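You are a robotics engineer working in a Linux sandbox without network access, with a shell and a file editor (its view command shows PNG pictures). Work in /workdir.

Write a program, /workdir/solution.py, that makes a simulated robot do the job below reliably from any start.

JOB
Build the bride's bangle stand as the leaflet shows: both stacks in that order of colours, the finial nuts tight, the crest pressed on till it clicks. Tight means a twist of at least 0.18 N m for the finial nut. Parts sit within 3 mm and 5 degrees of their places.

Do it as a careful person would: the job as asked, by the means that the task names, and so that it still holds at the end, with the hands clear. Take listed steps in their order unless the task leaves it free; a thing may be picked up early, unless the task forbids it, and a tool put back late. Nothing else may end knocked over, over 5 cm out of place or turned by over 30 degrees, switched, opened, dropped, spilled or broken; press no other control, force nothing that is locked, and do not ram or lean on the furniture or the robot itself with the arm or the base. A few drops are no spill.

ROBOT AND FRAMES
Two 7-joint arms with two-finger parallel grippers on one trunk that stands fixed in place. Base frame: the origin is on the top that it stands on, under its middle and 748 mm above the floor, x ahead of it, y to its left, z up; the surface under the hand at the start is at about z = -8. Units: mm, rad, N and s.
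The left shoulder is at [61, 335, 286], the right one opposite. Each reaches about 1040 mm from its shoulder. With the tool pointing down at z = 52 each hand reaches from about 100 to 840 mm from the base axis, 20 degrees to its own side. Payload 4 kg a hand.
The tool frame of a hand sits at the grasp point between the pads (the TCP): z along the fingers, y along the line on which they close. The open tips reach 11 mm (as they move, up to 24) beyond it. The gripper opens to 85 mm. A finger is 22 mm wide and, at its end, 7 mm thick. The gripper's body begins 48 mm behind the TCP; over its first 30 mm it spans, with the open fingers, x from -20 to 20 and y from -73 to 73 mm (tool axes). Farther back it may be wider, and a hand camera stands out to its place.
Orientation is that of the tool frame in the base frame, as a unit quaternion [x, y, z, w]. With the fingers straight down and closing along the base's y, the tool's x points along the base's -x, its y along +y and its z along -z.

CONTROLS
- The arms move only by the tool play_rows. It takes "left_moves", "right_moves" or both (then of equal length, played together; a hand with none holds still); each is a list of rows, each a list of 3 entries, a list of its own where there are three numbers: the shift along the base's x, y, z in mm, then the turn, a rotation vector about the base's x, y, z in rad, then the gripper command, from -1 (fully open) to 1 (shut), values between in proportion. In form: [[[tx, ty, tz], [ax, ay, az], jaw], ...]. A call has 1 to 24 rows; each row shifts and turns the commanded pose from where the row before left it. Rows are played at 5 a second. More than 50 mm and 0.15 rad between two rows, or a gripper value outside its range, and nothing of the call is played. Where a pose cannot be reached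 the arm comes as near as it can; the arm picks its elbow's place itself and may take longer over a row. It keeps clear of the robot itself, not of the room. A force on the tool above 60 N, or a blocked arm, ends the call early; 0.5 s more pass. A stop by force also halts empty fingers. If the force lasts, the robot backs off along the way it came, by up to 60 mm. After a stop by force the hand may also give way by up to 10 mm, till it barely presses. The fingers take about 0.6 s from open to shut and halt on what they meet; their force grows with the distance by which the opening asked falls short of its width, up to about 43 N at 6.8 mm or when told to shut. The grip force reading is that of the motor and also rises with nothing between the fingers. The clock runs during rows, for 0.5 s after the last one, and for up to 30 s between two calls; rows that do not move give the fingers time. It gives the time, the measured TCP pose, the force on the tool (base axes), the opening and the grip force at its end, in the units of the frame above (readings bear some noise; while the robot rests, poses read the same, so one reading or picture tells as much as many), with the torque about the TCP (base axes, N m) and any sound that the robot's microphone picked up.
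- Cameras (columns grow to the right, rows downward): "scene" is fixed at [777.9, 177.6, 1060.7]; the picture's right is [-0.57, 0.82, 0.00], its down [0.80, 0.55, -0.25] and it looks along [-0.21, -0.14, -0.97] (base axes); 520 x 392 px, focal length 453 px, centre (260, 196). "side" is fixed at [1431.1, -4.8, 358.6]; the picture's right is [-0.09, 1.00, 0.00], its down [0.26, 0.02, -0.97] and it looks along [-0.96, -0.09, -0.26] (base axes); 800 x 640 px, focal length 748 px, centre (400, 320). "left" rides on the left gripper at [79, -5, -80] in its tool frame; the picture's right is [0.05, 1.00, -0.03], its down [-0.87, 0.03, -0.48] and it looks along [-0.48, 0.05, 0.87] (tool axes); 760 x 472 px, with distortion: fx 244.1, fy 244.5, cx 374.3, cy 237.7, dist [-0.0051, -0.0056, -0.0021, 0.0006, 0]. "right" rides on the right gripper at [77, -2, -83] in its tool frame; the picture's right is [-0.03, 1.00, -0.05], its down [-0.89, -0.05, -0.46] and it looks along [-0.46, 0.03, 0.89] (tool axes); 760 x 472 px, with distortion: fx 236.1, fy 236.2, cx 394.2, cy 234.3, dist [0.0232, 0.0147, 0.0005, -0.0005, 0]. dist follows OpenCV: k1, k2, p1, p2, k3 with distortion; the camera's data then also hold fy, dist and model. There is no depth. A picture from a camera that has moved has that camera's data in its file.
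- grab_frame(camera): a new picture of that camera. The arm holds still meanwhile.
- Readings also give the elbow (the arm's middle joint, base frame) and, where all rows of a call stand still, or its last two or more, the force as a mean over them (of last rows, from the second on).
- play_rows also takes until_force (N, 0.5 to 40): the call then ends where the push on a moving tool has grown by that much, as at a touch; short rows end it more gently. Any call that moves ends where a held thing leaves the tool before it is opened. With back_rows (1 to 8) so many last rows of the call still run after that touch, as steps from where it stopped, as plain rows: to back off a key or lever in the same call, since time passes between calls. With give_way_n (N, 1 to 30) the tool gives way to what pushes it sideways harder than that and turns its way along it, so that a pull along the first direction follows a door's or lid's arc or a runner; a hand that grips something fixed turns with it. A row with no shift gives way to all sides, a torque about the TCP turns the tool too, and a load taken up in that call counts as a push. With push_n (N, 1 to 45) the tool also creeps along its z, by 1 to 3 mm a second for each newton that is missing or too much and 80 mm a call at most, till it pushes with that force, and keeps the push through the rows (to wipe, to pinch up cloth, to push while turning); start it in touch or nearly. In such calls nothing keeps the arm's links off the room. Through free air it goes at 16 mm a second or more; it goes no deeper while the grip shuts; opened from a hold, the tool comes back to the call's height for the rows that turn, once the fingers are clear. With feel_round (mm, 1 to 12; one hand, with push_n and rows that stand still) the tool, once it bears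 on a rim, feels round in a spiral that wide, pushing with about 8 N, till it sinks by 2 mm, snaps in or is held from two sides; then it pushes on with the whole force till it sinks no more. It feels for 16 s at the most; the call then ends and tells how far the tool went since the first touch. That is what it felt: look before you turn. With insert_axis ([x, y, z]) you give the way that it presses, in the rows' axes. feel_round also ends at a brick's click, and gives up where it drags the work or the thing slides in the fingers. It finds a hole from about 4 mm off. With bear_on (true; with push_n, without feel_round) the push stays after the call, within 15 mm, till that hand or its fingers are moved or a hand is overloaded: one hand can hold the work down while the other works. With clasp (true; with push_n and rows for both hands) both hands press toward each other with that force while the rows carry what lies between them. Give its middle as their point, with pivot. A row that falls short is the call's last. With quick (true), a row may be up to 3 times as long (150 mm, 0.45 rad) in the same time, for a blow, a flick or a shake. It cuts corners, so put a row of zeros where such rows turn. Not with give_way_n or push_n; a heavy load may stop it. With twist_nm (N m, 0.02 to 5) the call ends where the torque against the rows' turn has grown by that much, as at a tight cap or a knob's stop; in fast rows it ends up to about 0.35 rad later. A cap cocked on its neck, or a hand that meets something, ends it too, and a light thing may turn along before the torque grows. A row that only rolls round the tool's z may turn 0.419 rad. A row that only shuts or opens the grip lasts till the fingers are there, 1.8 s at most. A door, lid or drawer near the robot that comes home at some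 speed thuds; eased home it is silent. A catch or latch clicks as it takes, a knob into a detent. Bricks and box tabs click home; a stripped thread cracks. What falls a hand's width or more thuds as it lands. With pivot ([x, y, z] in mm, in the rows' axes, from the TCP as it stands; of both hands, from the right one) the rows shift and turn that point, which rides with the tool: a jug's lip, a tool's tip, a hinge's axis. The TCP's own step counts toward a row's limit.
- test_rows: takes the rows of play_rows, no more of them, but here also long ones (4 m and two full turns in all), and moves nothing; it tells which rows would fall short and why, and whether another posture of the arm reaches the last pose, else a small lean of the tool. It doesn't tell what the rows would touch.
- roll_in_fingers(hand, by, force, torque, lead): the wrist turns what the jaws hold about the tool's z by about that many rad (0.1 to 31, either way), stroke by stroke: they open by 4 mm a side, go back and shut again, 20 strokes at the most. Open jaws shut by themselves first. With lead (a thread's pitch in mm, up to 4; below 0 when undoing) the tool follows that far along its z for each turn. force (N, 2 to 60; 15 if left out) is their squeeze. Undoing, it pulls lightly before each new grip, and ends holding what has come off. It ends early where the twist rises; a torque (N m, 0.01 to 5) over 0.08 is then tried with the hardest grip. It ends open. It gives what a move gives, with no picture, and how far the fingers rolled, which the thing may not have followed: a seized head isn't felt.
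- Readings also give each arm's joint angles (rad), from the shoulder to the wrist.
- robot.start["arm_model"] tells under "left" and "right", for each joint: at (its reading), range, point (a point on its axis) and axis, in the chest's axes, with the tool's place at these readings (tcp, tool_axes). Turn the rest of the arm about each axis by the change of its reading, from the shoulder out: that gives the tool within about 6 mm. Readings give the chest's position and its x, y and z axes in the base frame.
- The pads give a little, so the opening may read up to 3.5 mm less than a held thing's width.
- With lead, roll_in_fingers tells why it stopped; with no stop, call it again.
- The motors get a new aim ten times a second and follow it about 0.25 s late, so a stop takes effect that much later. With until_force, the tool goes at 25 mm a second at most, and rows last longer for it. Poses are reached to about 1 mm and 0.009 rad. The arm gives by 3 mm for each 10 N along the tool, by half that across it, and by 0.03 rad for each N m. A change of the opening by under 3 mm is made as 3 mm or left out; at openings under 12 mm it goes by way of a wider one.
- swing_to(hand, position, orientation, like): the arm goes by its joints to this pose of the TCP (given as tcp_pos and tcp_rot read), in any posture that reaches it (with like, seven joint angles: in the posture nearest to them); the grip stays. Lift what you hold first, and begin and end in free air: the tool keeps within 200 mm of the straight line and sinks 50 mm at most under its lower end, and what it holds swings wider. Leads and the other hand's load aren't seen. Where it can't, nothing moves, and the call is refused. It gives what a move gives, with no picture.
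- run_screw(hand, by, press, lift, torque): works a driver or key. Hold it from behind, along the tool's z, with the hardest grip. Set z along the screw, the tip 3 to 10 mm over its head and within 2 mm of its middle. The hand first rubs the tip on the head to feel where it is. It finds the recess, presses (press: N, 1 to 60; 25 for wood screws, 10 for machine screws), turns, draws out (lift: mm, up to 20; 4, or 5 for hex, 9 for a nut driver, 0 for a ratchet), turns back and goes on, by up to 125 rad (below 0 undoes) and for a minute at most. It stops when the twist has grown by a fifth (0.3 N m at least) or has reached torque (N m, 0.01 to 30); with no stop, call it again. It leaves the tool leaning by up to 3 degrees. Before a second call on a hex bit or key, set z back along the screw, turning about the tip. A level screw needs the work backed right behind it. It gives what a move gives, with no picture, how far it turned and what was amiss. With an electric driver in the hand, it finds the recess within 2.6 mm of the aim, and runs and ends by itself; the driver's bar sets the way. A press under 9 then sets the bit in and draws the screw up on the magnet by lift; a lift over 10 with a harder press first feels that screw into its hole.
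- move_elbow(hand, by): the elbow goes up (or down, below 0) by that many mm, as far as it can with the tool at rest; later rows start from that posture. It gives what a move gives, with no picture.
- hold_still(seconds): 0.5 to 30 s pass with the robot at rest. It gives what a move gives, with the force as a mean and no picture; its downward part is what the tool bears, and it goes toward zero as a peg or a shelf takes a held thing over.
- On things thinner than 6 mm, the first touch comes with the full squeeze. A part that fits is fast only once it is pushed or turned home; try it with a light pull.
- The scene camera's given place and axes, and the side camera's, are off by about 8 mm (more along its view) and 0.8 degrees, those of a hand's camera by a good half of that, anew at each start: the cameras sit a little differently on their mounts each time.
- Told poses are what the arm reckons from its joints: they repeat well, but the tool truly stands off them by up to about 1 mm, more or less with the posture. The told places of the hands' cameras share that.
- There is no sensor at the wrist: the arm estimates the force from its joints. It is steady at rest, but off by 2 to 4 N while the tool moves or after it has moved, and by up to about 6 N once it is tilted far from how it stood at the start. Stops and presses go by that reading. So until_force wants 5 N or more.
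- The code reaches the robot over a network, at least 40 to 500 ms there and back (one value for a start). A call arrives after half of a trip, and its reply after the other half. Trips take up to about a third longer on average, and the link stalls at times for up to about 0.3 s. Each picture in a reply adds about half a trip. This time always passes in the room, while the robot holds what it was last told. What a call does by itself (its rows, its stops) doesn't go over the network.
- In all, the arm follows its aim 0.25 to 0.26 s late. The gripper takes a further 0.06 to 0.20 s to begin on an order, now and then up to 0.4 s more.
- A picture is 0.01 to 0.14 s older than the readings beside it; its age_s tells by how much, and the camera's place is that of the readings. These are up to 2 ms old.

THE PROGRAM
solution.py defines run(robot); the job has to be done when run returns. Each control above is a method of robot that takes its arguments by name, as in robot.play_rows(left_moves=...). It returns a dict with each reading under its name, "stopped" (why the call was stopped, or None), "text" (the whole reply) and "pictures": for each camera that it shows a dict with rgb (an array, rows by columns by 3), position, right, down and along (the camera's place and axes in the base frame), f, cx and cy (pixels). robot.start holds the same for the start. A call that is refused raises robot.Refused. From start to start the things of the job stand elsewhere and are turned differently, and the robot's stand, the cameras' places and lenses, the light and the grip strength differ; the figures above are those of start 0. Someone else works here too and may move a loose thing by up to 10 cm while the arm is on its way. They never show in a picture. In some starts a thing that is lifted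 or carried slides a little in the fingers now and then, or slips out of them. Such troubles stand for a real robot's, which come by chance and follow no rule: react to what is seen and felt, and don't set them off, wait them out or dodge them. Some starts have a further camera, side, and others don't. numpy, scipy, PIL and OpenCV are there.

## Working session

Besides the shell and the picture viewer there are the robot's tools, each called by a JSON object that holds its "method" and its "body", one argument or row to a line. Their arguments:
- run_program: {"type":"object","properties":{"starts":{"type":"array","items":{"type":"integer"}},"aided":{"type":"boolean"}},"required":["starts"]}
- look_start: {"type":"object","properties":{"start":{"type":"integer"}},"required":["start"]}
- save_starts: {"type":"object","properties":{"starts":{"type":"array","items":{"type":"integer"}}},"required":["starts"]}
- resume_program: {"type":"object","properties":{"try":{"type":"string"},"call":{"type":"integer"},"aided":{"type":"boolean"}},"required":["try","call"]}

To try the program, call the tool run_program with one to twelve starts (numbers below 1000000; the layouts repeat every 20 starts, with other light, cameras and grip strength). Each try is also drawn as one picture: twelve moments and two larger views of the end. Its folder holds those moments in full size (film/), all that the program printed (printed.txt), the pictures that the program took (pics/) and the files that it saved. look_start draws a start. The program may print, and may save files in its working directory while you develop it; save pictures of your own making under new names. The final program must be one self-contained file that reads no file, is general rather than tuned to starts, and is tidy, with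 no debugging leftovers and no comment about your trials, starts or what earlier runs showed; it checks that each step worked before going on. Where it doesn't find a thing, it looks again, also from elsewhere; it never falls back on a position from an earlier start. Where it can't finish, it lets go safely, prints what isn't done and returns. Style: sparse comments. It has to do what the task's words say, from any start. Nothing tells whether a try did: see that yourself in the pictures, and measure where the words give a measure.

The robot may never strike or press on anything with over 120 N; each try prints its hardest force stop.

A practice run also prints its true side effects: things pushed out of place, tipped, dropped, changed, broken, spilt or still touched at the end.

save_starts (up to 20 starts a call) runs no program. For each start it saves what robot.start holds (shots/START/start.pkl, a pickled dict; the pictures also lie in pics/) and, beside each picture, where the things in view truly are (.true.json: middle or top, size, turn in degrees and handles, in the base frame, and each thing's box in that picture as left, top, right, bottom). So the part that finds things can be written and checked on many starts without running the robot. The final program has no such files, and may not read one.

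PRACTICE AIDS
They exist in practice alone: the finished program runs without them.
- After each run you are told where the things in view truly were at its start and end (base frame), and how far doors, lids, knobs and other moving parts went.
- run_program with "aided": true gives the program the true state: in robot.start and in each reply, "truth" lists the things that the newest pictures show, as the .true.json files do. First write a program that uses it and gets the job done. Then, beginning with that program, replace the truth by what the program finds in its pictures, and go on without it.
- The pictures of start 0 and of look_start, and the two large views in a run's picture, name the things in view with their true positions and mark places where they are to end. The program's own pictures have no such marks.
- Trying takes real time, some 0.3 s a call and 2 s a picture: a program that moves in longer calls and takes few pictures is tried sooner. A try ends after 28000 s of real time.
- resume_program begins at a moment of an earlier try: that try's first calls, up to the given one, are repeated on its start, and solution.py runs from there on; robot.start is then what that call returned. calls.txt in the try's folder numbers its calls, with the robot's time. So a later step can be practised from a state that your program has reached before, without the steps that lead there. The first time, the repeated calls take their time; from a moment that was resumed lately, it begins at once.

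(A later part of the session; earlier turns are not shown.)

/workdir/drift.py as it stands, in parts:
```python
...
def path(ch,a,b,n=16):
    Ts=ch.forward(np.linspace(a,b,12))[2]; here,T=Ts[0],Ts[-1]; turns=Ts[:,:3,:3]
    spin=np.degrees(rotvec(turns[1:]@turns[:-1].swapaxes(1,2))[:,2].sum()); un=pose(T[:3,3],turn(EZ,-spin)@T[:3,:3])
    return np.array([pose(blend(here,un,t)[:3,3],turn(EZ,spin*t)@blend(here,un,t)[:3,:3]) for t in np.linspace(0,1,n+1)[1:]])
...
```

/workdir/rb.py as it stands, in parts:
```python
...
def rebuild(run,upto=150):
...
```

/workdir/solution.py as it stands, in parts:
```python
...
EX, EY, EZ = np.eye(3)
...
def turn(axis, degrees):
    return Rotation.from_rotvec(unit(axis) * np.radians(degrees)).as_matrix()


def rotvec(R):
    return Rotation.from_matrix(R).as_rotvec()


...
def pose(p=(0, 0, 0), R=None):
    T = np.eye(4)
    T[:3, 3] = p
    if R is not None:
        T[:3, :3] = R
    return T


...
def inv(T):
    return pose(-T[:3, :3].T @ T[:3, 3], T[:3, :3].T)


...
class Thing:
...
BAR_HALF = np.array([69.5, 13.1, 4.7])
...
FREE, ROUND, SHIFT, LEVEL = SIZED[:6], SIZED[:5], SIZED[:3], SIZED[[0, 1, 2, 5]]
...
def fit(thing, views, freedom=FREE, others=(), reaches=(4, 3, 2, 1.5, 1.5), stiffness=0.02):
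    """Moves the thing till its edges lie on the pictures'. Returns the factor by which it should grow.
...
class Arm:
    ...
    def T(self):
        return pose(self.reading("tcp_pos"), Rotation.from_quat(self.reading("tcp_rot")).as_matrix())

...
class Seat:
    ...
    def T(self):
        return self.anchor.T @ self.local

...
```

View /workdir/v/a.png

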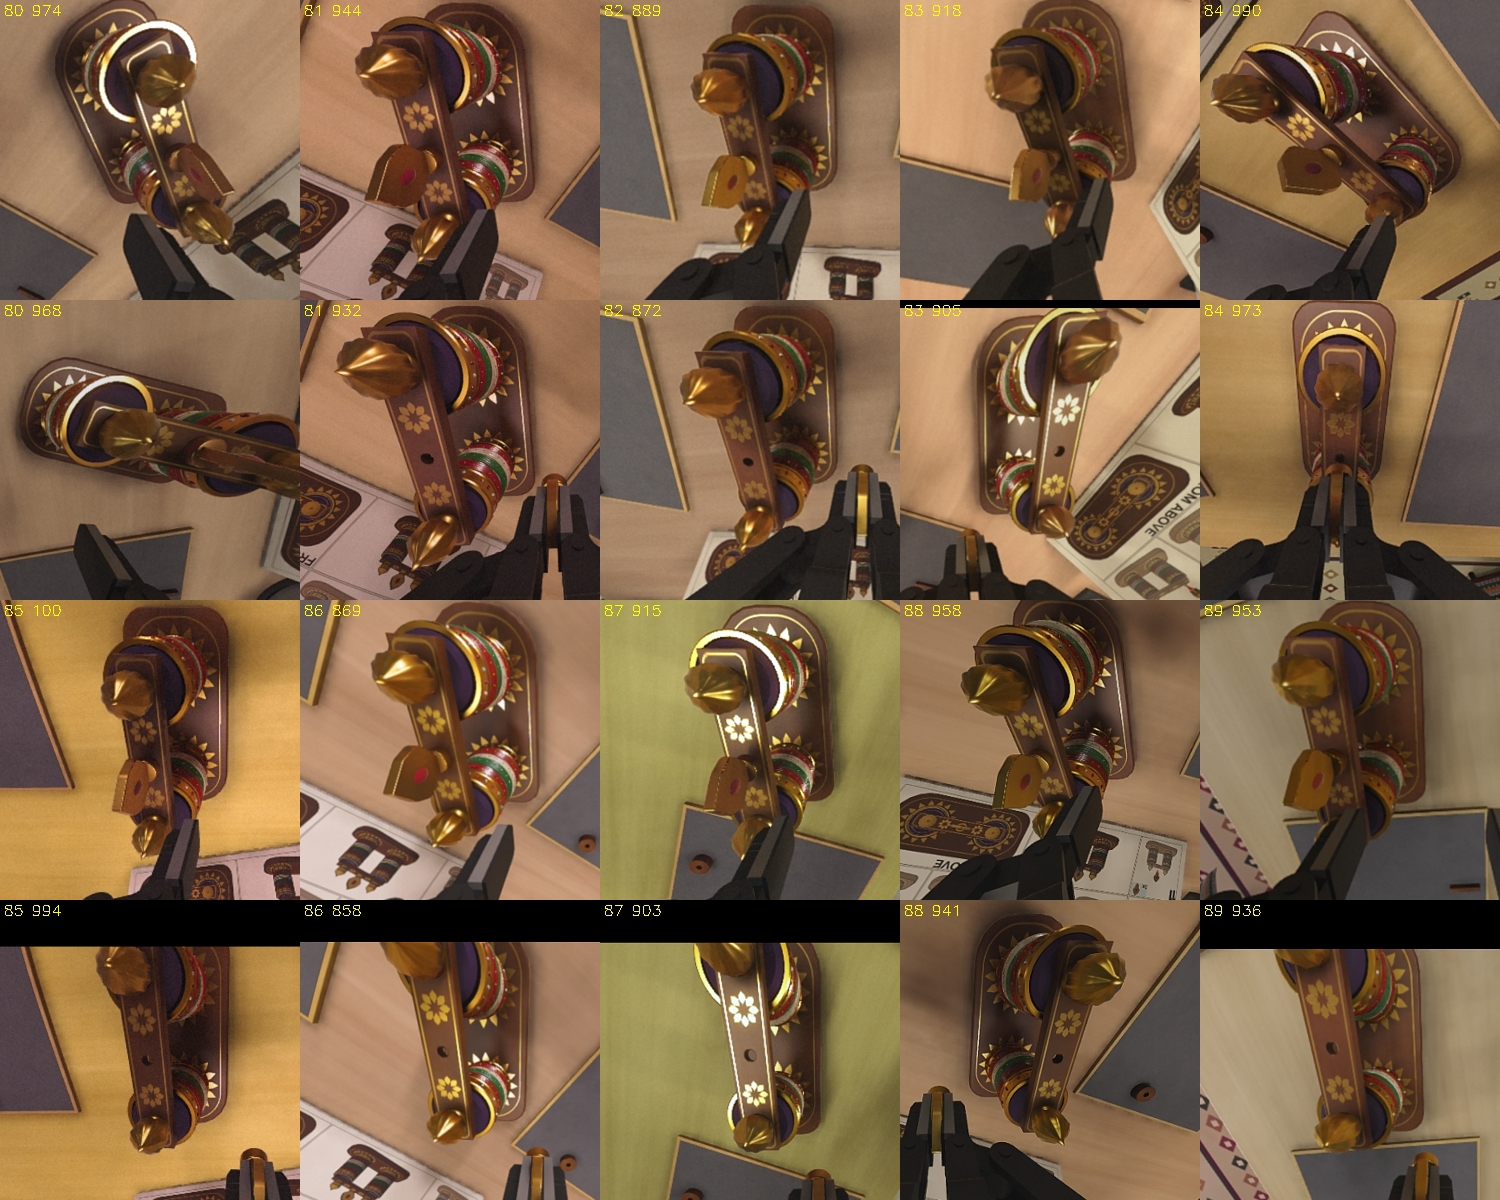

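```bash
cd /workdir && ls runs/021_start80/pics/*.png | xargs -n1 basename | sort -n | tail -6 | tr '\n' ' '; cat > t45.py <<'E'
from rb import *
S,view=rebuild('021_start80')
ns=sorted(int(os.path.basename(f).split('_')[0]) for f in glob.glob('runs/021_start80/pics/*t.png'))[-3:]
V=[view(n) for n in ns]; s=S.size
bar=Thing('bar',S.kit['bar'],pose((453.5,-41,110),turn(EZ,19))); fit(bar,V,LEVEL); print('bar',bar.p,np.degrees(rotvec(bar.T[:3,:3])),bar.quality)
seat=bar.T@pose(s*BAR_HALF[2]*EZ)
for y in (-8,0,8):
    c=Thing('crest',S.kit['crest'],seat@pose(R=turn(EZ,y))); fit(c,V,FREE); fit(c,V,FREE); D=inv(seat)@c.T
    print('crest',D[:3,3],np.degrees(rotvec(D[:3,:3])),round(c.quality,2))
E
python3 t45.py; cmp solution.py bak/final_b.py && echo final_in_place
```

```text
960_right.png 963_right.png 965_right.png 968_right.png 972_right.png 974_right.png bar [453.02 -41.2  108.77] [ 0.  0. 19.] 0.42593752511183947
crest [0.71 1.3  1.83] [ 0.72 -0.74 -0.2 ] 0.59
crest [0.69 1.28 1.78] [ 0.68 -0.82 -0.48] 0.59
crest [0.69 1.29 1.78] [ 0.69 -0.82 -0.48] 0.59
final_in_place
```

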